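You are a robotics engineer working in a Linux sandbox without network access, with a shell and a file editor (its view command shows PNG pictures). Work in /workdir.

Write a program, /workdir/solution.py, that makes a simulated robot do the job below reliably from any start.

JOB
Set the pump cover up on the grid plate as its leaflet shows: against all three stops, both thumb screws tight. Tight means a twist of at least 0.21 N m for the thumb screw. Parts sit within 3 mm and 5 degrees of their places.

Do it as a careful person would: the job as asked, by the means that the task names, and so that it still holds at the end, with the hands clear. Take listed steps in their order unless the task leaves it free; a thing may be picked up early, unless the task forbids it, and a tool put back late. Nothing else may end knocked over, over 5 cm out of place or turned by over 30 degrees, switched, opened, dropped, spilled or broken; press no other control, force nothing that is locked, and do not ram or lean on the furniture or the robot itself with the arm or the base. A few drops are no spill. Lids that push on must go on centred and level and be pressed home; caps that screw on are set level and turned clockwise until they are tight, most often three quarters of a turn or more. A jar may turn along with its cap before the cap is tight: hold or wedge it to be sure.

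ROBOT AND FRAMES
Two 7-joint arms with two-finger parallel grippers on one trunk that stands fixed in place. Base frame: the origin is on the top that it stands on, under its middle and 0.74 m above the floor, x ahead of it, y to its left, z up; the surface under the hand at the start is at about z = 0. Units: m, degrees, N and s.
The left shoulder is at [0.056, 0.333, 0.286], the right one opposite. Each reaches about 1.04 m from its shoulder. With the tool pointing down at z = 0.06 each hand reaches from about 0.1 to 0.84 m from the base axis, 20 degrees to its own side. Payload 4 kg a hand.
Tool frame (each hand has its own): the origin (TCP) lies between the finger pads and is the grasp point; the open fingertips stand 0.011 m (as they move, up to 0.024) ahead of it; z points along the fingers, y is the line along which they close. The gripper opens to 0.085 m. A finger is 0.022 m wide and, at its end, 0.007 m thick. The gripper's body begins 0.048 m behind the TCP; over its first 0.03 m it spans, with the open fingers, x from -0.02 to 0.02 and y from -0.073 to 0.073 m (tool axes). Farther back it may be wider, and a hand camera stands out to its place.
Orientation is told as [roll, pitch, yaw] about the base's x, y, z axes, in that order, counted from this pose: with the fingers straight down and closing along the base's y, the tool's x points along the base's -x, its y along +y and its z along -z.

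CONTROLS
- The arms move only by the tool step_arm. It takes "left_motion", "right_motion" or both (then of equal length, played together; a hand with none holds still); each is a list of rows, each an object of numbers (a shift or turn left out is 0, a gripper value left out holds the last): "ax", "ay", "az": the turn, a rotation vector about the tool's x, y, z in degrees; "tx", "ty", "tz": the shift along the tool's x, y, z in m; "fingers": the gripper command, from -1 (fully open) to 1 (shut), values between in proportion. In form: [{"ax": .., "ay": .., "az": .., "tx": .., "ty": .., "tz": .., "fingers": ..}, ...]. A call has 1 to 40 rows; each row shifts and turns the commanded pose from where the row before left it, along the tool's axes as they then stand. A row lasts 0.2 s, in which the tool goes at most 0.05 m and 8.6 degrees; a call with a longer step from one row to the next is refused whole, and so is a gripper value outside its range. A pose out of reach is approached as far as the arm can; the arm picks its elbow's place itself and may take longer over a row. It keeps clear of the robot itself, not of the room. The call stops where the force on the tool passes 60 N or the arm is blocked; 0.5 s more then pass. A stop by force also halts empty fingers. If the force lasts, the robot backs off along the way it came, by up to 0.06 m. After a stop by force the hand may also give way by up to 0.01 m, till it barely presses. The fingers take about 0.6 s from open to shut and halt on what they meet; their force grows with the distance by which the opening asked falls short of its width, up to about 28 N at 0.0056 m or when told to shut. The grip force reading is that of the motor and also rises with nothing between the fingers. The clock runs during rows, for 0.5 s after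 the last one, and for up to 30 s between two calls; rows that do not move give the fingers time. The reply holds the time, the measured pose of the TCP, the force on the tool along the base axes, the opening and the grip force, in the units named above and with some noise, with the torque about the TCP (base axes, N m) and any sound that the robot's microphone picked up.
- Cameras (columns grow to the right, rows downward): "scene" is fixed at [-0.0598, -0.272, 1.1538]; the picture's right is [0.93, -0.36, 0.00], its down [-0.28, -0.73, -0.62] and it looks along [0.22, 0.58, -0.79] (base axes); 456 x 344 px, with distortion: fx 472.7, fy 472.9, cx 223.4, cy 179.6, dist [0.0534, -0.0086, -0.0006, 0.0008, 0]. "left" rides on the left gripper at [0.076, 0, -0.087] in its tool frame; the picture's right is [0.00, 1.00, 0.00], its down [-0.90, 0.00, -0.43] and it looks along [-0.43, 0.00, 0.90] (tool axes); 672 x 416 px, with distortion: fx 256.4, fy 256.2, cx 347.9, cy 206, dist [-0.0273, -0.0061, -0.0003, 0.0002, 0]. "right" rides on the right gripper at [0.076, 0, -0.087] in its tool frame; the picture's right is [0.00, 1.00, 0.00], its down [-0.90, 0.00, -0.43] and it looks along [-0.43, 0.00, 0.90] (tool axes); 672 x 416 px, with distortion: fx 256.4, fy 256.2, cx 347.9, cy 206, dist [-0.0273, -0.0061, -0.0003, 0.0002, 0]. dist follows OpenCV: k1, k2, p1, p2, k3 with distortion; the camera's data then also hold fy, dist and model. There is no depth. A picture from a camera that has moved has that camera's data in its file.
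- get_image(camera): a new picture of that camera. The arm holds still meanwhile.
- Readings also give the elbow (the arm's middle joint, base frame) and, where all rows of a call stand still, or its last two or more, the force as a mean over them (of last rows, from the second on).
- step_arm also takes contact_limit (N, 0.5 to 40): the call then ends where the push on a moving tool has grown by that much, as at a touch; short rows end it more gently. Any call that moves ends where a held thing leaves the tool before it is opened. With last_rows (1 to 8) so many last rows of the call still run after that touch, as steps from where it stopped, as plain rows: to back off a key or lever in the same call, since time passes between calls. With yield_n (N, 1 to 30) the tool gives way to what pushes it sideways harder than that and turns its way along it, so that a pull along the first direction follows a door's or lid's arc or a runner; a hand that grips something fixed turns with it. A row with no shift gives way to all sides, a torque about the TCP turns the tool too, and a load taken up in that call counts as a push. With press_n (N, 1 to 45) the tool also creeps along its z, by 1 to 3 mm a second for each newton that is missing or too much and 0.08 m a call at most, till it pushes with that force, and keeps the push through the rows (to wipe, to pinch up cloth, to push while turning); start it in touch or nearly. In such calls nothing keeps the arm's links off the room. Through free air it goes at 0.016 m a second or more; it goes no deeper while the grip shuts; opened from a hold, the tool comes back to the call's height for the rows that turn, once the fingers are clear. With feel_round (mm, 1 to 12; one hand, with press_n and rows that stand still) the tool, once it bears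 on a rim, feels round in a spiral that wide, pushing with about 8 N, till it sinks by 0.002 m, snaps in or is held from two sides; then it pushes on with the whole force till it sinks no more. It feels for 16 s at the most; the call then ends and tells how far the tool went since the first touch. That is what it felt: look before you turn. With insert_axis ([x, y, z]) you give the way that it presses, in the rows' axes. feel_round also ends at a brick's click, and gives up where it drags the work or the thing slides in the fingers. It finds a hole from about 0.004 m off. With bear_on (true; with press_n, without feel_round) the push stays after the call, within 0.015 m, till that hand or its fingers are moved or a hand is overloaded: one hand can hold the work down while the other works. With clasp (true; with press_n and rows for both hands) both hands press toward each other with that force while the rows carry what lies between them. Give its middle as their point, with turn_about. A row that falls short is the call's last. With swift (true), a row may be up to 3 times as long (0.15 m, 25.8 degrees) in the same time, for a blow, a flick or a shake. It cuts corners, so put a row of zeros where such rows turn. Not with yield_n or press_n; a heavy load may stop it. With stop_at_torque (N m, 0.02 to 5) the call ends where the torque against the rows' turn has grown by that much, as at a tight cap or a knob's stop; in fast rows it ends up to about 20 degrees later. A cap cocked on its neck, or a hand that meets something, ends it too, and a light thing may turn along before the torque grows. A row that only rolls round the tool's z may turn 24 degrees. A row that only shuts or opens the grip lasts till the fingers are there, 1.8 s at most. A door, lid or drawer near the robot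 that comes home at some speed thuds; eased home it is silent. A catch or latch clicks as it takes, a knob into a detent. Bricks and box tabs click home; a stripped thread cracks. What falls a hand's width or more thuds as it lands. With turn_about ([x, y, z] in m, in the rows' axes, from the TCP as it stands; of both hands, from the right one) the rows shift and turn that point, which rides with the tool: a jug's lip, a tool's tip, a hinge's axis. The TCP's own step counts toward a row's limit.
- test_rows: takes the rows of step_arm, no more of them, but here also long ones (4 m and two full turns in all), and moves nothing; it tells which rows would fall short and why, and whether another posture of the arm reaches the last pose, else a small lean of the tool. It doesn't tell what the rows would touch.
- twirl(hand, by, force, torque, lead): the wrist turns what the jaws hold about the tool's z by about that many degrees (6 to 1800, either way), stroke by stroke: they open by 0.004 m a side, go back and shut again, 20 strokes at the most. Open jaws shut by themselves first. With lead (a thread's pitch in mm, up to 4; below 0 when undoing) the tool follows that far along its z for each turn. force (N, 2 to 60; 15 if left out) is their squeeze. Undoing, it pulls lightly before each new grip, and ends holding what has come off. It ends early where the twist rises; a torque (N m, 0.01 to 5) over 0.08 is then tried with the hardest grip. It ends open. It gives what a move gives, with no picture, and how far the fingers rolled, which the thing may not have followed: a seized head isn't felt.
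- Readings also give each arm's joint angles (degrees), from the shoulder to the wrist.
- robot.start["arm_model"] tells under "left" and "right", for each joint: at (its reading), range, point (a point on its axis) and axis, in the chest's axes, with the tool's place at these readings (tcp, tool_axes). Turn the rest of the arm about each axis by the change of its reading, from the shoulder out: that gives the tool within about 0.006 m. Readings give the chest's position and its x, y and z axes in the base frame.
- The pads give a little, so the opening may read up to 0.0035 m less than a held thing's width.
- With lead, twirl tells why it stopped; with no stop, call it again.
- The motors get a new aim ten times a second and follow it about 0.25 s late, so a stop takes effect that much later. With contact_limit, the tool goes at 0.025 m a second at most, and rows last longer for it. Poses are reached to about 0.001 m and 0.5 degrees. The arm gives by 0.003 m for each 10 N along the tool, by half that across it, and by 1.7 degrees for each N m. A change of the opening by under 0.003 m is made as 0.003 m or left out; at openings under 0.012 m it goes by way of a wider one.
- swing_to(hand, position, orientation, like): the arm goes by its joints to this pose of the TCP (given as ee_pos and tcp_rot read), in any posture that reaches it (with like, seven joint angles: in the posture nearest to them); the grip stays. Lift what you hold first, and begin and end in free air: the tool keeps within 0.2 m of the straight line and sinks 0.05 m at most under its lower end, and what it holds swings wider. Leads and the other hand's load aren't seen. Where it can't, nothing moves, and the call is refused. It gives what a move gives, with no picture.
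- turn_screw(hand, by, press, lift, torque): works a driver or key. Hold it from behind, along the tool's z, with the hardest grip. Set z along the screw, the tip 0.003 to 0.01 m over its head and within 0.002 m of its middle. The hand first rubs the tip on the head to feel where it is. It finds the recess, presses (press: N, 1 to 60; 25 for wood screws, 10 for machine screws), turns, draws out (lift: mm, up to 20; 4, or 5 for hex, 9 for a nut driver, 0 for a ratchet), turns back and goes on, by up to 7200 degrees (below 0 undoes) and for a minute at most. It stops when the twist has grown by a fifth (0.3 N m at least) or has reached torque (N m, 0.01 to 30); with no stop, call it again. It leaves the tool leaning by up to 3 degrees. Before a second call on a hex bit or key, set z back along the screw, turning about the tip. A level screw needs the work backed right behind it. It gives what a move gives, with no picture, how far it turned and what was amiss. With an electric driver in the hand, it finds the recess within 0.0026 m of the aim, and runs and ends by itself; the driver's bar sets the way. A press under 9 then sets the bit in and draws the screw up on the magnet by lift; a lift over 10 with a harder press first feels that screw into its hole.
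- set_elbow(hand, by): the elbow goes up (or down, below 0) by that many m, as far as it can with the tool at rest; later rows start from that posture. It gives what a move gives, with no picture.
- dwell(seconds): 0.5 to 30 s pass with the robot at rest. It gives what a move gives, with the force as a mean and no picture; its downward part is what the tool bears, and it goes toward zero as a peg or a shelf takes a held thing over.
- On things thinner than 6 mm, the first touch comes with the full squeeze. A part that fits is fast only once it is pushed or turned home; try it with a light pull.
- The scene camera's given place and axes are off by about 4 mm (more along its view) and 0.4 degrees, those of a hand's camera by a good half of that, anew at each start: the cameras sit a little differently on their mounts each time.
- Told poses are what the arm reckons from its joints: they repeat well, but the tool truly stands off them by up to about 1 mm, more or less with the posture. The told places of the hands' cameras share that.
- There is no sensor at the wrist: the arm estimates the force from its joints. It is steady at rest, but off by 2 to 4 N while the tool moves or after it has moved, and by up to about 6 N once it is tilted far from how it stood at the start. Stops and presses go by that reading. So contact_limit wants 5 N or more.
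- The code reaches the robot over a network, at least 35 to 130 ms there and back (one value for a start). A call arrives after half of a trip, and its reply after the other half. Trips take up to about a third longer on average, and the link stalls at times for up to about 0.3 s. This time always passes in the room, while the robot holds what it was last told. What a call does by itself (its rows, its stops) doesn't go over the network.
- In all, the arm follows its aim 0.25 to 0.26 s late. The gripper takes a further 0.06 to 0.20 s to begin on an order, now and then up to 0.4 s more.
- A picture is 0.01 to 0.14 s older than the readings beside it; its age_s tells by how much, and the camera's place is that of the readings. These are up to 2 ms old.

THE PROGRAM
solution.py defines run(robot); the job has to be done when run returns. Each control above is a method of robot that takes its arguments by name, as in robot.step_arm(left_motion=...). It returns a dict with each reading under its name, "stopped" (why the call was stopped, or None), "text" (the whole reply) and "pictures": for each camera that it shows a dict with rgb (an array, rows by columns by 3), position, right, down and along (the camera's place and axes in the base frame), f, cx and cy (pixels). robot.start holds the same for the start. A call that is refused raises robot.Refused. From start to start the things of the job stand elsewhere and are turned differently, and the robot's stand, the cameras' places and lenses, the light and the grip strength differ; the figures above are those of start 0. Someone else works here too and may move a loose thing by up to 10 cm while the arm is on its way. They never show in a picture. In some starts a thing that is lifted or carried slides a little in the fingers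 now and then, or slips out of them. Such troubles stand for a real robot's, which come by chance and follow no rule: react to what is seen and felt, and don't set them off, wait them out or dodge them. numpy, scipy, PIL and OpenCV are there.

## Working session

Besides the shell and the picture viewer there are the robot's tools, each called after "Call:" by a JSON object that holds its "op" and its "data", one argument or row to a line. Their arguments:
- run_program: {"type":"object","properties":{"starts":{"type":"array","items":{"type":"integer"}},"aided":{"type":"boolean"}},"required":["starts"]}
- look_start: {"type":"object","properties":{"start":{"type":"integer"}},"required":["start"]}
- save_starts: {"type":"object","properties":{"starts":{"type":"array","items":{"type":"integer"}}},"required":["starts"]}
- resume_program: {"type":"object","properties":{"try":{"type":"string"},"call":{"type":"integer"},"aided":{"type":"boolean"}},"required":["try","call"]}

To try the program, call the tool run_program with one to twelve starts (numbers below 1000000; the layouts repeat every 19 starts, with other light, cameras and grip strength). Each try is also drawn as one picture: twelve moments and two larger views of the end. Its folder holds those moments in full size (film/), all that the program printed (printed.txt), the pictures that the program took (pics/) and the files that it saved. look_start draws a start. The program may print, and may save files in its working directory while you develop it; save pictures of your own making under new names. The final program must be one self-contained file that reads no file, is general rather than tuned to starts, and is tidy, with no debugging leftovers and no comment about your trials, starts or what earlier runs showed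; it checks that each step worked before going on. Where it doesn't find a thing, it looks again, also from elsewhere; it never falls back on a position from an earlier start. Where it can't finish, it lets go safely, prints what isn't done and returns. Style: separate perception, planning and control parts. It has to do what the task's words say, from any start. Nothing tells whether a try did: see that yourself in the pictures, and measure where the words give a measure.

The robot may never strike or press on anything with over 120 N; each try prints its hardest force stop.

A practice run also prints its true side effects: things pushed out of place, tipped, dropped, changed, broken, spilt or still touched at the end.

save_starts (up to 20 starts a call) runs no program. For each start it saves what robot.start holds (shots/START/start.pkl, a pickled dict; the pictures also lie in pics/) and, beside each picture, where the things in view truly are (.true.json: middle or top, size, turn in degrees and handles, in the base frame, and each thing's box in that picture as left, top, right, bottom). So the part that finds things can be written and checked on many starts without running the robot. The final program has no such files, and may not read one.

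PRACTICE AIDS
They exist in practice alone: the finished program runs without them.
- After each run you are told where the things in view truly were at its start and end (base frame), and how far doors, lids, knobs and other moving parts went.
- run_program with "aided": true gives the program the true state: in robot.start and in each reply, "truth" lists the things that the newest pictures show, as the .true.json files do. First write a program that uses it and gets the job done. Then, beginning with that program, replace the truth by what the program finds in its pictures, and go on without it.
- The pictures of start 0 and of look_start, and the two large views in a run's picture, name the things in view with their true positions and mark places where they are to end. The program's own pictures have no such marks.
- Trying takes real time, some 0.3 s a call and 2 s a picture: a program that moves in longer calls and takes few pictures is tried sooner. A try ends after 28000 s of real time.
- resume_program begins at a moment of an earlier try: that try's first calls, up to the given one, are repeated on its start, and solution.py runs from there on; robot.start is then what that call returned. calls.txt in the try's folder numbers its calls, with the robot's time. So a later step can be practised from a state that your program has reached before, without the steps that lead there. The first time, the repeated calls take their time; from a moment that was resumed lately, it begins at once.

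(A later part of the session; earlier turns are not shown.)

```bash
cd /workdir && grep -v '^  #' runs/011_start3/trace.txt | cut -c1-220 | tail -n +1 | head -220
```

```text
[calibrate 1.0s] right (array([0.3128, 0.0701, 0.0158]), np.float64(-89.93)) mount d[0.3, -0.5, -4.0] r[0.0, 0.2, 0.1]
[calibrate 0.4s] left (array([0.3131, 0.0699, 0.0158]), np.float64(-90.11)) mount d[0.2, 0.1, -1.2] r[0.0, -0.1, 0.1]
[take_stock 18.2s] 18 views, 2 holders; rest [-131, 45, 7] T0; rest [-297, -135, 6] T0; rest [-190, 179, 7] T0; stop [-143, 82, 16] T0; stop [-329, 6, 16] T0; stop [-106, -111, 16] T0; heel post [288, -117, 11] T0; heel 
== CK 40 rest at hole (-1, 1)
[towards 2.0s] l rest (-0.190,0.179) T0 -> (-1, 1) w20 lean 0/0 gap 8.0/8.0 cost 1.7
[identify 0.1s] 0.68 T0 d[0.6, 0.8, 0.5] r[0.0, 0.0, -58.1]
[sighted 1.3s] l rest (-0.191,0.180) T0 -> (-1, 1) w20 lean -0/0 gap 8.0/8.0 cost 1.5
[in_hand 0.1s] d[-0.5, -0.0, 0.1] r[-0.0, -0.1, 0.0] like 0.79 agree 0.8328305681246858
[in_hand 0.0s] d[-0.1, -0.1, 0.1] r[-0.0, -0.1, 0.0] like 0.95 agree 0.9615384615384616
[relocate_plate 0.1s] d[0.0, 0.7, 0.3] r[0.0, 0.0, 0.0] holes 20
[relocate_plate 0.1s] d[0.3, 0.5, 0.4] r[0.0, 0.0, -0.0] holes 24
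[just_placed 0.0s] d[0.1, 0.0, -0.3] r[0.5, -0.2, 0.1] like 0.90 agree 1.0
[release 0.2s] ended d[0.3, -0.2, -0.1] r[0.4, -0.1, 0.1]
== CK 64 rest at hole (-1, -1)
[towards 1.3s] r rest (-0.131,0.045) T0 -> (-1, -1) w20 lean -0/0 gap 8.0/8.0 cost 2.0
[identify 0.2s] 0.81 T0 d[-0.1, 0.4, -0.3] r[0.0, 0.0, 1.1]
[sighted 1.2s] r rest (-0.131,0.045) T0 -> (-1, -1) w20 lean -0/0 gap 8.0/8.0 cost 1.7
[in_hand 0.0s] d[-0.3, 0.2, 0.1] r[-0.0, -0.1, -0.0] like 0.90 agree 0.9240858505564387
[in_hand 0.0s] d[0.2, -0.1, 0.1] r[-0.0, 0.0, -0.0] like 0.97 agree 0.981717011128776
[relocate_plate 0.1s] d[0.1, 0.0, -0.1] r[0.0, 0.0, -0.0] holes 13
[relocate_plate 0.1s] d[0.2, 0.1, 0.2] r[0.0, 0.0, -0.0] holes 18
[just_placed 0.0s] d[-0.8, -0.2, -0.4] r[0.4, -0.3, -0.1] like 0.92 agree 1.0
[release 0.1s] ended d[-0.2, -0.3, -0.5] r[0.5, -0.5, 0.2]
== CK 88 rest at hole (1, 0)
[towards 1.0s] r rest (-0.297,-0.135) T0 -> (1, 0) w20 lean -15/-15 gap 8.0/8.0 cost 3.0
[identify 0.1s] 0.80 T0 d[0.2, -0.8, 2.7] r[-0.0, 0.0, -109.3]
[sighted 1.4s] r rest (-0.296,-0.135) T0 -> (1, 0) w20 lean -15/-15 gap 8.0/8.0 cost 2.7
[in_hand 0.0s] d[0.4, 0.1, 0.4] r[-0.0, -0.0, 0.0] like 0.84 agree 0.9708396178984413
[in_hand 0.0s] d[-0.1, 0.1, 0.3] r[-0.0, -0.1, 0.0] like 0.95 agree 0.9615384615384616
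[relocate_plate 0.0s] d[-0.3, -0.1, -0.1] r[0.0, 0.0, -0.0] holes 16
[relocate_plate 0.1s] d[-0.4, -0.1, 0.0] r[0.0, 0.0, 0.0] holes 22
[just_placed 0.0s] d[-0.1, 0.0, -0.3] r[0.4, -0.1, 0.0] like 0.93 agree 1.0
[release 0.1s] ended d[0.3, 0.2, 0.6] r[0.5, -0.0, -0.2]
== CK 115 stop at hole (-2, 1)
[towards 2.1s] r stop (-0.143,0.082) T0 -> (-2, 1) w16 lean -0/0 gap 8.0/8.0 cost 1.4
[identify 0.2s] 0.61 T0 d[-0.3, -0.2, 0.6] r[-0.0, -0.0, 30.5]
[sighted 0.9s] r stop (-0.142,0.081) T0 -> (-2, 1) w16 lean -0/0 gap 8.0/8.0 cost 1.3
[in_hand 0.1s] d[-4.7, 0.3, 6.2] r[-0.1, 0.7, 0.1] like 0.88 agree 0.9474885844748859
[in_hand 0.0s] d[0.5, 0.1, -0.1] r[-0.0, 0.4, 0.0] like 0.96 agree 0.9258081611022788
[relocate_plate 0.1s] d[0.2, 0.1, 0.3] r[0.0, 0.0, -0.0] holes 21
     TEXT  | 26, 0.0026, -0.0132] chest position: [-0.0002, -0.0, 0.2856] chest axes: [[1.0, 0.0, 0.0], [0.0, 1.0, 0.0], [0.0, 0.0, 1.0]] stopped in row 5 (right hand): it sank and bears again, or is held from two sides;
[relocate_plate 0.1s] d[0.0, -0.3, 0.2] r[0.0, 0.0, 0.0] holes 24
[just_placed 0.0s] d[1.7, -1.4, 0.2] r[-0.6, -1.3, -0.1] like 0.96 agree 1.0
[release 0.2s] ended d[-1.4, 1.7, -5.6] r[-0.1, 0.2, -0.0]
[towards 0.6s] r stop (-0.062,0.029) T0 -> (-2, 1) w16 lean -0/0 gap 8.0/8.0 cost 1.7
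[identify 0.2s] 0.92 T0 d[1.3, -1.5, 5.4] r[-0.3, -0.1, -169.6]
[sighted 1.1s] r stop (-0.060,0.030) T0 -> (-2, 1) w16 lean 0/0 gap 8.0/8.0 cost 1.2
[in_hand 0.0s] d[-0.2, 0.2, -0.2] r[0.0, 0.2, 0.0] like 0.95 agree 0.8311688311688312
[in_hand 0.0s] d[-0.1, 0.1, -0.0] r[0.1, -0.0, -0.0] like 0.92 agree 0.9191494779730075
[relocate_plate 0.1s] d[0.0, -0.1, 0.2] r[0.0, 0.0, 0.1] holes 22
[relocate_plate 0.1s] d[0.0, 0.0, 0.4] r[0.0, 0.0, 0.0] holes 24
[just_placed 0.0s] d[0.5, 0.3, -0.1] r[-0.0, 0.1, -0.0] like 0.92 agree 1.0
[release 0.1s] ended d[0.3, 0.1, -0.6] r[-0.2, 0.0, -0.3]
== CK 157 stop at hole (-1, 2)
[towards 2.0s] r stop (-0.106,-0.111) T0 -> (-1, 2) w16 lean -0/0 gap 8.0/8.0 cost 1.7
[identify 0.2s] 0.76 T0 d[-0.5, 0.4, -0.2] r[-0.0, 0.0, -14.6]
[sighted 1.3s] r stop (-0.106,-0.112) T0 -> (-1, 2) w16 lean -0/0 gap 8.0/8.0 cost 1.7
[in_hand 0.0s] d[-0.1, 0.3, 0.1] r[0.0, -0.1, -0.0] like 0.81 agree 0.866182836771072
[in_hand 0.1s] d[0.2, 0.2, 6.8] r[0.0, 0.2, -0.0] like 0.91 agree 0.8612677947891486
[relocate_plate 0.0s] d[0.1, -0.0, 0.1] r[0.0, 0.0, -0.0] holes 15
[relocate_plate 0.1s] d[0.1, -0.0, -0.1] r[0.0, 0.0, 0.0] holes 20
[just_placed 0.0s] d[0.4, -0.3, -0.2] r[0.1, 0.3, 0.1] like 0.87 agree 1.0
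[release 0.2s] ended d[0.3, 0.2, 0.2] r[0.3, 0.4, 0.1]
== CK 180 stop at hole (1, 2)
[towards 0.8s] r stop (-0.329,0.006) T0 -> (1, 2) w16 lean -15/-15 gap 8.0/8.0 cost 2.5
[identify 0.1s] 0.92 T0 d[-0.0, 0.2, 0.1] r[0.0, 0.0, -1.6]
[sighted 0.9s] r stop (-0.329,0.006) T0 -> (1, 2) w16 lean -15/-15 gap 8.0/8.0 cost 2.5
[in_hand 0.0s] d[-0.2, 0.3, -0.0] r[0.0, -0.0, -0.0] like 0.94 agree 0.9030501089324617
[in_hand 0.0s] d[0.0, 0.0, -0.0] r[-0.0, 0.0, 0.0] like 0.99 agree 0.8365022776787483
[relocate_plate 0.0s] d[-0.4, 0.0, 0.3] r[0.0, 0.0, -0.0] holes 14
[relocate_plate 0.0s] d[-0.4, -0.0, 0.0] r[0.0, 0.0, 0.0] holes 16
[just_placed 0.0s] d[-0.1, -0.1, -0.2] r[0.0, -0.1, 0.0] like 0.90 agree 1.0
[release 0.1s] ended d[-0.2, 0.3, -0.5] r[0.2, 0.0, -0.1]
== CK 201 heel post at hole (-3, 0)
[towards 1.1s] l heel post (0.288,-0.117) T0 -> (-3, 0) w18 lean 0/0 gap 8.0/8.0 cost 2.0
[identify 0.2s] 0.64 T0 d[-0.2, 0.3, 1.8] r[-0.0, 0.0, -1.7]
[sighted 1.1s] l heel post (0.288,-0.117) T0 -> (-3, 0) w18 lean -0/0 gap 8.0/8.0 cost 1.8
[in_hand 0.0s] d[0.2, -0.2, 0.1] r[-0.0, -0.1, -0.0] like 0.89 agree 0.882124943000456
[in_hand 0.0s] d[1.4, 0.2, 0.5] r[0.0, -0.1, 0.0] like 0.90 agree 0.8103055175558596
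[relocate_plate 0.0s] d[0.2, 0.5, 0.3] r[0.0, 0.0, 0.0] holes 17
     TEXT  | 0002, 0.0005, 0.0001] chest position: [-0.0002, -0.0, 0.2856] chest axes: [[1.0, 0.0, 0.0], [0.0, 1.0, 0.0], [0.0, 0.0, 1.0]] stopped in row 5 (left hand): it sank and bears again, or is held from two sides;
     TEXT  | 0011, 0.0002, 0.0001] chest position: [-0.0002, -0.0, 0.2856] chest axes: [[1.0, 0.0, 0.0], [0.0, 1.0, 0.0], [0.0, 0.0, 1.0]] stopped in row 5 (left hand): it sank and bears again, or is held from two sides;
[in_hand 0.1s] d[0.1, 0.1, 0.1] r[0.0, -0.1, 0.0] like 0.88 agree 0.7861591695501731
[relocate_plate 0.0s] d[-0.2, 0.4, 0.5] r[0.0, 0.0, -0.0] holes 18
     TEXT  | 0.0, -0.0016, 0.0001] chest position: [-0.0002, -0.0, 0.2856] chest axes: [[1.0, 0.0, 0.0], [0.0, 1.0, 0.0], [0.0, 0.0, 1.0]] stopped in row 5 (left hand): it sank and bears again, or is held from two sides;
     TEXT  | [0.0002, 0.0015, 0.0] chest position: [-0.0002, -0.0, 0.2856] chest axes: [[1.0, 0.0, 0.0], [0.0, 1.0, 0.0], [0.0, 0.0, 1.0]] stopped in row 5 (left hand): it sank and bears again, or is held from two sides;
[in_hand 0.1s] d[0.0, 0.0, 0.1] r[-0.0, -0.1, 0.0] like 0.90 agree 0.7905420991926183
[relocate_plate 0.1s] d[-0.2, 0.5, 0.5] r[0.0, 0.0, -0.0] holes 18
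     TEXT  | 0003, 0.0004, 0.0001] chest position: [-0.0002, -0.0, 0.2856] chest axes: [[1.0, 0.0, 0.0], [0.0, 1.0, 0.0], [0.0, 0.0, 1.0]] stopped in row 5 (left hand): it sank and bears again, or is held from two sides;
     TEXT  | 007, -0.0005, 0.0001] chest position: [-0.0002, -0.0, 0.2856] chest axes: [[1.0, 0.0, 0.0], [0.0, 1.0, 0.0], [0.0, 0.0, 1.0]] stopped in row 5 (left hand): it sank and bears again, or is held from two sides;
PRINT Setback: a heel post did not go into its place.
[towards 0.8s] l heel post (0.287,-0.117) T0 -> (-3, 0) w18 lean 0/0 gap 8.0/8.0 cost 2.0
[identify 0.1s] 0.77 T0 d[-0.7, -0.2, -0.7] r[0.0, 0.0, 8.1]
[sighted 1.1s] l heel post (0.287,-0.118) T0 -> (-3, 0) w18 lean -0/0 gap 8.0/8.0 cost 1.9
[in_hand 0.0s] d[-0.2, -0.1, -0.1] r[-0.0, 0.1, 0.0] like 0.89 agree 0.859781121751026
[in_hand 0.0s] d[0.1, 0.2, -0.1] r[0.0, 0.1, 0.0] like 0.93 agree 0.8247834017327862
[relocate_plate 0.1s] d[-0.0, 0.1, 0.6] r[0.0, 0.0, 0.1] holes 20
[relocate_plate 0.1s] d[0.0, 0.4, 0.7] r[0.0, 0.0, 0.0] holes 24
[just_placed 0.0s] d[0.2, -0.1, 0.0] r[-0.2, -0.2, -0.1] like 0.89 agree 0.8433373349339737
[release 0.1s] ended d[0.2, -0.1, -0.2] r[0.1, -0.4, -0.2]
== CK 283 heel post at hole (3, 0)
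[towards 0.6s] l heel post (0.110,0.107) T0 -> (3, 0) w18 lean 0/0 gap 8.0/8.0 cost 1.5
[identify 0.1s] 0.78 T0 d[0.4, 0.4, 1.2] r[0.0, 0.0, 7.7]
[sighted 1.0s] l heel post (0.109,0.107) T0 -> (3, 0) w18 lean 0/0 gap 8.0/8.0 cost 1.5
[in_hand 0.0s] d[0.3, -0.1, 0.1] r[0.0, -0.1, 0.0] like 0.86 agree 0.8822362278244631
[in_hand 0.1s] d[0.2, -0.1, 0.0] r[0.0, 0.0, -0.0] like 0.94 agree 0.7477824463118581
[relocate_plate 0.0s] d[0.1, -0.1, 0.5] r[0.0, 0.0, 0.1] holes 8
     TEXT  | .001, 0.0021, 0.0003] chest position: [-0.0002, -0.0, 0.2856] chest axes: [[1.0, 0.0, 0.0], [0.0, 1.0, 0.0], [0.0, 0.0, 1.0]] stopped in row 5 (left hand): it sank and bears again, or is held from two sides;
[relocate_plate 0.0s] d[0.0, 0.3, -0.0] r[0.0, 0.0, 0.1] holes 14
[just_placed 0.0s] d[-0.1, -1.0, -0.1] r[1.3, -0.0, 0.1] like 0.92 agree 0.8503401360544218
[release 0.1s] ended d[-0.0, 0.3, 1.2] r[-1.0, -1.3, 0.5]
== CK 309 cover at hole (0, 0)
[towards 0.4s] r cover (-0.005,0.170) T0 -> (0, 0) w34 lean 0/0 gap 8.0/8.0 cost 1.6
[identify 0.3s] 0.92 T0 d[-0.3, 0.5, -0.5] r[-0.0, 0.0, 0.1]
[sighted 1.0s] r cover (-0.006,0.169) T0 -> (0, 0) w34 lean 0/0 gap 8.0/8.0 cost 1.2
[in_hand 0.2s] d[0.2, 0.1, 0.2] r[0.0, 0.1, -0.1] like 0.63 agree 0.7907332197912572
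[in_hand 0.2s] d[0.1, 0.0, 0.0] r[-0.0, 0.1, 0.0] like 0.68 agree 0.6649891067538126
[relocate_plate 0.0s] d[0.1, -0.1, -0.2] r[0.0, 0.0, 0.0] holes 11
[relocate_plate 0.0s] d[0.2, -0.1, -0.0] r[0.0, 0.0, -0.0] holes 12
[just_placed 0.0s] d[-0.1, -0.2, 0.1] r[0.0, -0.3, 0.3] like 1.05 agree 0.7235585684087761
[release 0.1s] ended d[1.1, 0.9, 0.0] r[0.1, -0.3, 0.0]
[bearing_on_stops 0.0s] [0.46 0.84 0.86]
== CK 336 strap at hole (-2, 0)
[towards 1.0s] r strap (-0.119,0.130) T0 -> (-2, 0) w20 lean -0/0 gap 8.0/4.5 cost 2.5
[identify 0.2s] 0.96 T0 d[-0.3, 0.2, -1.4] r[0.0, 0.0, -0.1]
[sighted 1.0s] r strap (-0.119,0.130) T0 -> (-2, 0) w20 lean -0/0 gap 8.0/4.5 cost 2.4
[in_hand 0.0s] d[-0.7, 0.2, -0.1] r[0.0, 0.0, 0.1] like 0.77 agree 0.9043702226653374
[in_hand 0.0s] d[0.3, 0.0, 0.3] r[0.0, 0.1, -0.1] like 1.00 agree 0.9182868062479229
[relocate_plate 0.0s] d[0.2, -0.2, 0.1] r[0.0, 0.0, 0.0] holes 6
[relocate_plate 0.0s] d[0.4, -0.3, 0.0] r[0.0, 0.0, 0.0] holes 7
[just_placed 0.0s] d[-0.1, 0.2, -0.5] r[0.2, 0.0, -0.0] like 0.98 agree 0.9963973541223718
[release 0.1s] ended d[0.5, 0.5, -0.2] r[-0.2, 0.0, 0.2]
== CK 358 strap at hole (2, 0)
[towards 0.4s] l strap (-0.265,0.154) T0 -> (2, 0) w20 lean -0/0 gap 8.0/8.0 cost 2.9
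[identify 0.2s] 0.89 T0 d[0.5, 0.5, -0.1] r[0.0, 0.0, -0.3]
[sighted 1.1s] l strap (-0.266,0.155) T0 -> (2, 0) w20 lean -0/0 gap 8.0/8.0 cost 2.7
[in_hand 0.1s] d[-0.2, -0.0, 0.0] r[-0.0, -0.1, -0.0] like 0.90 agree 0.7612218441095446
PRINT Setback: the left hand was stopped: stopped in row 3 (left hand): the held thing left the tool; the commanded pose is now the measured one.
[towards 0.4s] l strap (-0.237,0.077) T0 -> (2, 0) w20 lean -0/0 gap 8.0/8.0 cost 2.7
[identify 0.2s] 0.93 T0 d[-0.3, -0.5, -0.5] r[0.0, 0.0, -0.0]
[sighted 1.1s] l strap (-0.237,0.076) T0 -> (2, 0) w20 lean -0/0 gap 8.0/8.0 cost 2.8
[in_hand 0.0s] d[-0.5, -0.3, -0.2] r[-0.0, -0.1, -0.1] like 1.04 agree 0.8801914466574031
[in_hand 0.1s] d[-0.1, 0.1, -0.0] r[0.0, -0.1, 0.4] like 0.91 agree 0.7675621429674232
[relocate_plate 0.0s] d[0.3, 0.4, 0.0] r[0.0, 0.0, 0.0] holes 9
[relocate_plate 0.0s] d[0.7, 0.2, 0.1] r[0.0, 0.0, 0.0] holes 9
[just_placed 0.0s] d[-0.3, 0.1, -0.2] r[0.0, -0.0, 0.4] like 0.92 agree 0.868832148243913
[release 0.1s] ended d[-0.2, -0.2, -0.5] r[0.1, 0.0, 0.1]
== CK 408 thumb screw at hole (-2, 0)
[towards 1.6s] l thumb screw (0.192,0.011) T0 -> (-2, 0) w28 lean 0/0 gap 8.0/8.0 cost 1.6
[identify 0.1s] 0.93 T0 d[0.3, 0.1, 0.7] r[-0.0, -0.0, 4.2]
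[sighted 0.9s] l thumb screw (0.191,0.011) T0 -> (-2, 0) w28 lean 0/0 gap 8.0/8.0 cost 1.5
[in_hand 0.1s] d[0.0, -0.2, 0.1] r[0.0, -0.0, 0.0] like 0.77 agree 0.8255813953488372
[in_hand 0.1s] d[-2.5, -0.1, 3.1] r[0.0, -11.3, 0.0] like 0.68 agree 0.9212454212454212
[relocate_plate 0.0s] d[0.0, 0.4, -0.1] r[0.0, 0.0, -0.0] holes 9
     TEXT  | 004, 0.0017, -0.0333] chest position: [-0.0002, -0.0, 0.2856] chest axes: [[1.0, 0.0, 0.0], [0.0, 1.0, 0.0], [0.0, 0.0, 1.0]] stopped in row 5 (left hand): it sank and bears again, or is held from two sides;
[relocate_plate 0.1s] d[0.5, 0.2, -0.1] r[0.0, 0.0, -0.0] holes 13
[just_placed 0.0s] d[0.8, 3.6, 0.0] r[-0.0, 0.0, -0.1] like 0.39 agree 0.5449628127112914
[release 0.1s] ended d[1.7, 3.9, 2.1] r[-3.9, -1.2, 1.2]
[towards 0.8s] r thumb screw (-0.064,0.002) T4 -> (-2, 0) w28 lean -4/0 gap 8.0/8.0 cost 1.5
[identify 0.3s] 0.47 T0 d[-0.7, 2.3, -10.0] r[3.9, 1.5, 4.7]
[sighted 2.8s] NONE
[towards 0.6s] r thumb screw (-0.067,0.001) T0 -> (-2, 0) w28 lean 0/0 gap 8.0/8.0 cost 1.5
[identify 0.2s] 0.57 T80 d[-0.3, -1.0, -0.4] r[-79.9, 23.6, 50.6]
[sighted 1.2s] r thumb screw (-0.065,0.001) T80 -> (-2, 0) w28 lean 20/-60 gap 8.0/8.0 cost 4.1
[in_hand 0.0s] d[-0.8, 0.2, -0.2] r[-0.0, 0.0, 0.2] like 0.77 agree 0.8935294117647059
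PRINT Setback: the right arm was stopped: stopped (right hand): the held thing left the tool; the commanded pose is now the measured one.
[towards 1.0s] NONE
[take_stock 5.8s] 12 views, 2 holders; rest [-30, -30, 10] T1; rest [30, 0, 11] T0; rest [-30, 30, 10] T0; stop [-60, 30, 18] T0; stop [30, 60, 19] T0; stop [-30, 60, 19] T0; heel post [90, 0, 15] T2; cover [0, 4, 28] T0
[towards 0.8s] NONE
```

View /workdir/runs/011_start3/film.png

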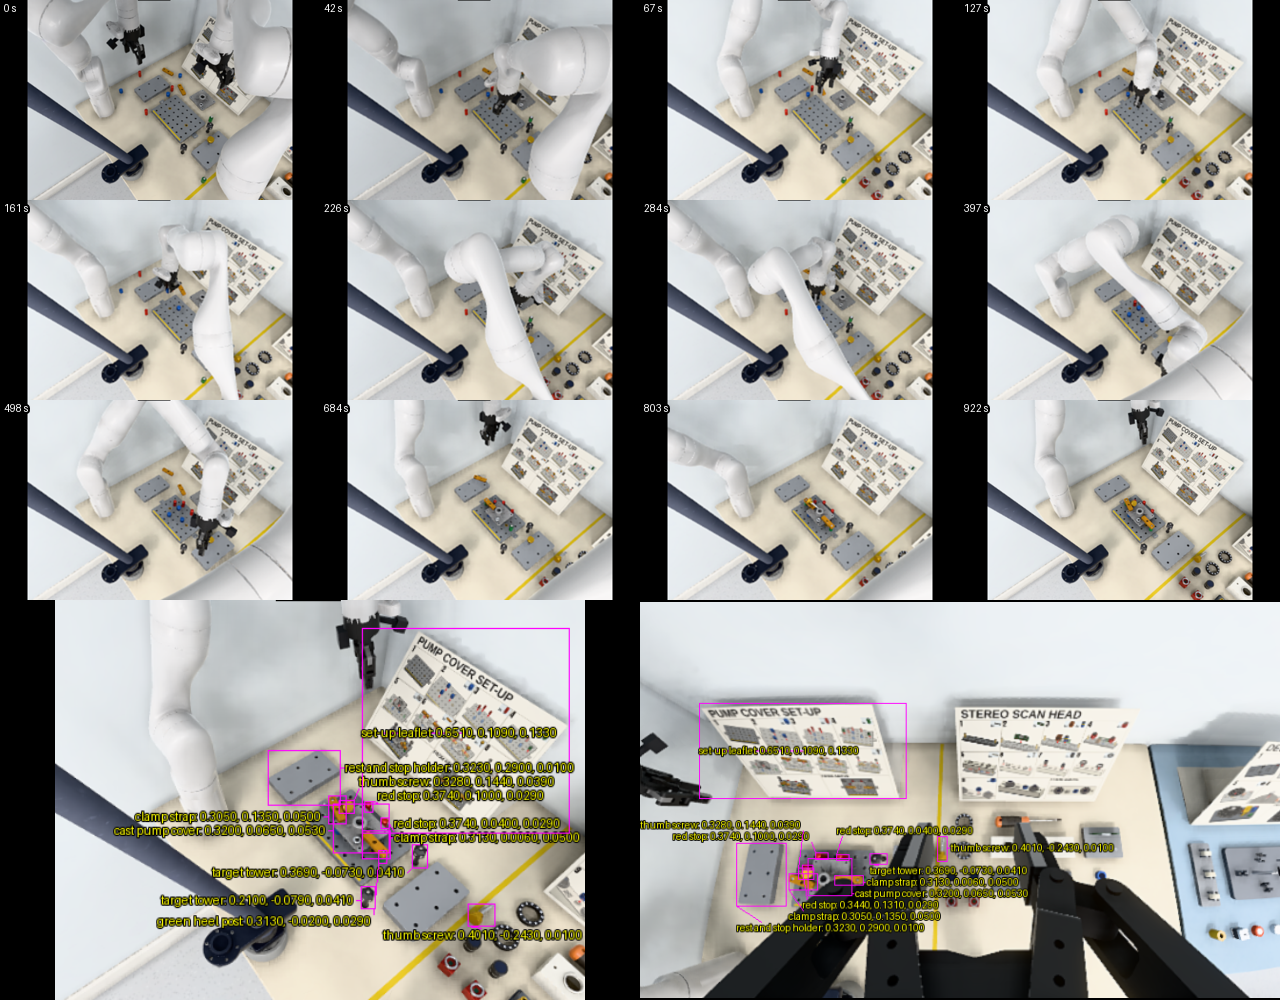

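```bash
cd /workdir && sed -n '/CK 201/,/CK 283/p' runs/011_start3/trace.txt | grep -v TEXT | cut -c1-230 | sed -n 8,62p; echo; sed -n '/CK 358/,$p' runs/011_start3/trace.txt | grep -v TEXT| cut -c1-230 | sed -n 8,32p
```

```text
  #207 step_ l t381 1 [0.0, 0.0, 0.0] [0.2]  -> [196.4, -156.2, 145.5] [19.5, 5.4, 133.4] F[-0.0, -1.0, 2.0] o35.5
  #208 step_ l t382 1 [0.5, 1.8, -4.7]   -> [196.2, -155.9, 150.9] [19.5, 5.4, 133.4] F[-1.0, -2.0, -0.0] o35.5
  #209 swing l t384     -> [195.8, -218.5, 143.9] [-0.2, -0.1, 105.0] F[-2.0, -2.0, 1.0] o35.5
  #210 step_ l t385 1 [-0.0, 0.0, 22.2]   -> [196.0, -218.1, 121.9] [-0.1, -0.1, 105.1] F[-2.0, 0.0, -1.0] o35.5
  #211 img left
[identify 0.2s] 0.64 T0 d[-0.2, 0.3, 1.8] r[-0.0, 0.0, -1.7]
[sighted 1.1s] l heel post (0.288,-0.117) T0 -> (-3, 0) w18 lean -0/0 gap 8.0/8.0 cost 1.8
  #212 step_ l t387 1 [0.0, 0.0, 0.0] [0.2]  -> [195.9, -218.0, 121.8] [-0.1, -0.1, 105.1] F[-2.0, 0.0, -1.0] o35.5
  #213 step_ l t388 1 [-0.3, 0.1, -1.8]   -> [195.7, -217.8, 123.1] [-0.1, -0.1, 105.1] F[-2.0, 1.0, -1.0] o35.5
  #214 step_ l t394 27 [0.0, 0.0, 80.0]  {'contact_limit': 7.0} -> [196.0, -217.8, 43.6] [-0.1, -0.1, 105.1] F[-2.0, -1.0, 2.0] o35.5
  #215 step_ l t395 1 [0.0, 0.0, 0.0] [1.0]  -> [196.0, -217.7, 43.3] [-0.1, -0.1, 105.1] F[-2.0, -1.0, 2.0] o17.7
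  #216 img left
[in_hand 0.0s] d[0.2, -0.2, 0.1] r[-0.0, -0.1, -0.0] like 0.89 agree 0.882124943000456
  #217 step_ l t397 4 [0.0, 0.0, -30.0]   -> [195.5, -217.4, 73.5] [-0.1, -0.1, 105.1] F[-2.0, -2.0, 1.0] o17.7
  #218 step_ l t398 3 [-0.3, 0.0, -87.6]   -> [195.9, -217.7, 161.9] [-0.1, -0.1, 105.1] F[-2.0, 1.0, 0.0] o17.7
  #219 swing l t401     -> [313.0, 160.0, 161.1] [-0.1, 0.0, 135.1] F[-3.0, 0.0, 2.0] o17.7
  #220 step_ l t402 3 [0.0, 0.0, 86.2]   -> [313.1, 160.1, 75.0] [-0.1, 0.0, 135.1] F[-2.0, -0.0, 0.0] o17.7
  #221 img left
[in_hand 0.0s] d[1.4, 0.2, 0.5] r[0.0, -0.1, 0.0] like 0.90 agree 0.8103055175558596
[relocate_plate 0.0s] d[0.2, 0.5, 0.3] r[0.0, 0.0, 0.0] holes 17
  #222 step_ l t403 1 [-1.7, -0.7, 9.2]   -> [312.1, 161.7, 65.7] [-0.1, 0.0, 135.0] F[-3.0, -2.0, 2.0] o17.7
  #223 step_ l t406 14 [-0.0, -0.0, 21.0]  {'contact_limit': 7.0} -> [312.7, 160.6, 48.9] [-0.1, 0.3, 135.1] F[-2.0, -2.0, 2.0] o17.7 STOP stopped in row 14 (left hand): the force on the tool changed by as much as was asked; the c
  #224 step_ l t414 5 [0.0, 0.0, 0.0]  {'press_n': 10.0, 'insert_axis': [-0.01, 0.0, 1.0], 'feel_round': 4} -> [312.9, 161.1, 49.0] [0.7, 0.8, 135.2] F[-1.0, -2.0, 1.0] o17.7 STOP stopped in row 5 (left hand): it sank and bears ag
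  #225 step_ l t415 3 [-0.1, -0.1, 4.2]  {'contact_limit': 7.0} -> [312.9, 161.1, 49.0] [0.7, 0.8, 135.3] F[-1.0, -1.0, 1.0] o17.7 STOP stopped in row 3 (left hand): the force on the tool changed by as much as was asked; the comma
  #226 step_ l t423 5 [0.0, 0.0, 0.0]  {'press_n': 10.0, 'insert_axis': [-0.01, -0.01, 1.0], 'feel_round': 4} -> [314.2, 161.4, 48.9] [1.6, 0.6, 134.7] F[-2.0, -0.0, 3.0] o17.7 STOP stopped in row 5 (left hand): it sank and bears 
  #227 step_ l t424 3 [-0.0, -0.1, 4.1]  {'contact_limit': 7.0} -> [314.1, 161.4, 48.9] [1.6, 0.6, 134.8] F[-2.0, 0.0, 2.0] o17.7 STOP stopped in row 3 (left hand): the force on the tool changed by as much as was asked; the comman
  #228 step_ l t426 3 [0.2, 0.6, -22.9]   -> [313.9, 161.9, 72.1] [1.6, 0.6, 134.8] F[-2.0, 0.0, 2.0] o17.7
  #229 step_ l t426 1 [-1.2, 1.3, -4.0]   -> [312.5, 162.3, 76.1] [0.1, 0.4, 135.3] F[-3.0, -1.0, -0.0] o17.7
  #230 img left
[in_hand 0.1s] d[0.1, 0.1, 0.1] r[0.0, -0.1, 0.0] like 0.88 agree 0.7861591695501731
[relocate_plate 0.0s] d[-0.2, 0.4, 0.5] r[0.0, 0.0, -0.0] holes 18
  #231 step_ l t428 1 [-0.3, 0.1, 9.7]   -> [311.5, 161.8, 66.3] [0.1, 0.4, 135.3] F[-3.0, -1.0, 0.0] o17.7
  #232 step_ l t431 15 [-0.1, -0.0, 21.0]  {'contact_limit': 7.0} -> [312.6, 160.8, 48.8] [0.1, 0.4, 135.3] F[-0.0, -1.0, 3.0] o17.7 STOP stopped in row 15 (left hand): the force on the tool changed by as much as was asked; the co
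  #233 step_ l t438 5 [0.0, 0.0, 0.0]  {'press_n': 10.0, 'insert_axis': [-0.01, -0.0, 1.0], 'feel_round': 4} -> [312.8, 159.3, 49.1] [-0.8, -0.4, 135.6] F[-1.0, 1.0, 1.0] o17.7 STOP stopped in row 5 (left hand): it sank and bears 
  #234 step_ l t439 3 [0.0, 0.1, 4.0]  {'contact_limit': 7.0} -> [312.8, 159.3, 49.1] [-0.8, -0.4, 135.6] F[-2.0, 1.0, 0.0] o17.7 STOP stopped in row 3 (left hand): the force on the tool changed by as much as was asked; the comman
  #235 step_ l t446 5 [0.0, 0.0, 0.0]  {'press_n': 10.0, 'insert_axis': [0.01, 0.01, 1.0], 'feel_round': 4} -> [312.9, 160.8, 48.7] [-0.1, 0.7, 135.4] F[-5.0, 1.0, 3.0] o17.7 STOP stopped in row 5 (left hand): it sank and bears ag
  #236 step_ l t448 3 [-0.0, 0.0, 3.6]  {'contact_limit': 7.0} -> [313.1, 160.8, 48.7] [-0.1, 0.7, 135.4] F[-4.0, 1.0, 2.0] o17.7 STOP stopped in row 3 (left hand): the force on the tool changed by as much as was asked; the comman
  #237 step_ l t449 3 [0.3, -0.0, -23.4]   -> [313.1, 161.2, 72.9] [-0.1, 0.7, 135.4] F[-2.0, 0.0, 0.0] o17.7
  #238 step_ l t450 1 [-1.2, 0.1, -4.0]   -> [312.3, 161.8, 76.8] [0.0, 0.2, 135.4] F[-2.0, -2.0, 1.0] o17.7
  #239 img left
[in_hand 0.1s] d[0.0, 0.0, 0.1] r[-0.0, -0.1, 0.0] like 0.90 agree 0.7905420991926183
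[relocate_plate 0.1s] d[-0.2, 0.5, 0.5] r[0.0, 0.0, -0.0] holes 18
  #240 step_ l t451 1 [-0.1, -0.0, 9.9]   -> [312.2, 161.7, 66.0] [0.0, 0.2, 135.4] F[-3.0, -1.0, 0.0] o17.7
  #241 step_ l t454 14 [-0.1, -0.0, 21.0]  {'contact_limit': 7.0} -> [312.8, 161.1, 48.9] [0.0, 0.7, 134.9] F[-1.0, -2.0, 2.0] o17.7 STOP stopped in row 14 (left hand): the force on the tool changed by as much as was asked; the co
  #242 step_ l t462 5 [0.0, 0.0, 0.0]  {'press_n': 10.0, 'insert_axis': [-0.01, 0.0, 1.0], 'feel_round': 4} -> [313.2, 161.5, 49.0] [0.9, 0.8, 134.7] F[-2.0, -2.0, 2.0] o17.7 STOP stopped in row 5 (left hand): it sank and bears ag
  #243 step_ l t463 3 [-0.1, -0.1, 3.8]  {'contact_limit': 7.0} -> [313.2, 161.4, 49.0] [0.9, 0.8, 134.8] F[-2.0, -2.0, 2.0] o17.7 STOP stopped in row 3 (left hand): the force on the tool changed by as much as was asked; the comma
  #244 step_ l t469 5 [0.0, 0.0, 0.0]  {'press_n': 10.0, 'insert_axis': [-0.01, -0.02, 1.0], 'feel_round': 4} -> [312.5, 160.9, 49.0] [-0.1, 1.5, 135.1] F[-2.0, -1.0, 1.0] o17.7 STOP stopped in row 5 (left hand): it sank and bears
  #245 step_ l t471 3 [-0.1, 0.0, 3.8]  {'contact_limit': 7.0} -> [312.5, 160.7, 49.0] [-0.1, 1.5, 135.0] F[-3.0, -2.0, 2.0] o17.7 STOP stopped in row 3 (left hand): the force on the tool changed by as much as was asked; the comma
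  #246 step_ l t472 3 [0.6, -0.0, -23.2]   -> [312.3, 160.3, 72.3] [0.0, 1.5, 135.0] F[-2.0, 0.0, 1.0] o17.7
PRINT Setback: a heel post did not go into its place.
  #247 step_ l t473 3 [2.5, 0.3, -89.8]   -> [311.6, 160.2, 161.9] [-0.1, 1.6, 135.1] F[-1.0, 1.0, 0.0] o17.7
  #248 swing l t476     -> [195.7, -217.9, 161.9] [0.1, 0.1, 104.9] F[-2.0, -1.0, 1.0] o17.7
  #249 step_ l t477 3 [0.0, -0.0, 83.7]   -> [195.8, -217.6, 78.0] [0.2, 0.1, 105.0] F[-4.0, -0.0, 1.0] o17.7
  #250 step_ l t481 16 [0.0, -0.0, 38.0]  {'contact_limit': 7.0} -> [195.9, -218.1, 45.8] [0.1, 0.1, 105.0] F[-1.0, -0.0, 2.0] o17.7 STOP stopped in row 16 (left hand): the force on the tool changed by as much as was asked; the co
  #251 step_ l t482 1 [0.0, 0.0, 0.0] [0.2]  -> [195.4, -217.7, 45.9] [0.1, 0.1, 105.0] F[-2.0, -0.0, 2.0] o34.4

  #364 swing l t667     -> [468.1, 332.5, 143.7] [0.0, -0.1, 104.0] F[-3.0, 0.0, 1.0] o34.4
  #365 step_ l t668 2 [0.0, 0.0, 34.7]   -> [468.4, 332.9, 108.9] [0.1, -0.1, 104.0] F[-3.0, -0.0, 1.0] o34.4
  #366 img left
[identify 0.2s] 0.89 T0 d[0.5, 0.5, -0.1] r[0.0, 0.0, -0.3]
[sighted 1.1s] l strap (-0.266,0.155) T0 -> (2, 0) w20 lean -0/0 gap 8.0/8.0 cost 2.7
  #367 step_ l t670 1 [0.0, 0.0, 0.0] [0.15]  -> [468.1, 333.0, 109.3] [0.0, -0.1, 104.0] F[-3.0, -0.0, 1.0] o34.4
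  #368 step_ l t671 1 [-0.4, -0.7, 0.1]   -> [468.7, 333.6, 109.0] [0.0, -0.1, 103.5] F[-2.0, 0.0, 0.0] o34.4
  #369 step_ l t677 27 [-0.0, 0.0, 80.0]  {'contact_limit': 7.0} -> [468.9, 333.3, 29.5] [0.1, -0.1, 103.5] F[-4.0, -1.0, 1.0] o34.4
  #370 step_ l t678 1 [0.0, 0.0, 0.0] [1.0]  -> [469.0, 333.3, 29.7] [0.1, -0.1, 103.5] F[-3.0, -1.0, 1.0] o19.9
  #371 img left
[in_hand 0.1s] d[-0.2, -0.0, 0.0] r[-0.0, -0.1, -0.0] like 0.90 agree 0.7612218441095446
  #372 step_ l t680 4 [-0.0, 0.0, -30.0]   -> [468.3, 333.4, 59.5] [0.1, -0.1, 103.5] F[-2.0, -1.0, 2.0] o19.9
  #373 step_ l t681 3 [-0.1, 0.4, -90.0]   -> [468.6, 333.3, 149.9] [0.0, -0.1, 103.5] F[-3.0, -0.0, -0.0] o0.0 STOP stopped in row 3 (left hand): the held thing left the tool; the commanded pose is now the measured one
PRINT Setback: the left hand was stopped: stopped in row 3 (left hand): the held thing left the tool; the commanded pose is now the measured one.
  #374 step_ l t682 1 [0.0, 0.0, 0.0] [0.15]  -> [468.5, 333.3, 149.7] [0.1, -0.1, 103.5] F[-3.0, -0.0, -0.0] o35.9
  #375 step_ l t684 6 [0.0, 0.0, -80.0]   -> [468.3, 333.4, 230.4] [0.0, -0.1, 103.5] F[-1.0, 1.0, 0.0] o35.9
  #376 swing l t686     -> [482.2, 347.2, 157.3] [6.4, -8.2, 93.3] F[-3.0, -0.0, 0.0] o35.9
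  #377 img left
  #378 swing l t688     -> [512.2, 262.6, 152.8] [27.9, -29.3, 61.8] F[-2.0, 0.0, 0.0] o35.9
  #379 img left
  #380 swing l t691     -> [456.1, 259.8, 158.1] [24.6, -26.9, 21.5] F[-4.0, 1.0, 3.0] o35.9
  #381 img left
[towards 0.4s] l strap (-0.237,0.077) T0 -> (2, 0) w20 lean -0/0 gap 8.0/8.0 cost 2.7
  #382 swing l t695     -> [655.2, 149.1, 305.1] [39.9, -44.6, -42.4] F[-5.0, 0.0, 7.0] o35.9
  #383 swing l t700     -> [388.3, 227.5, 169.1] [-4.1, 19.4, -100.0] F[-2.0, -1.0, 0.0] o35.9
```

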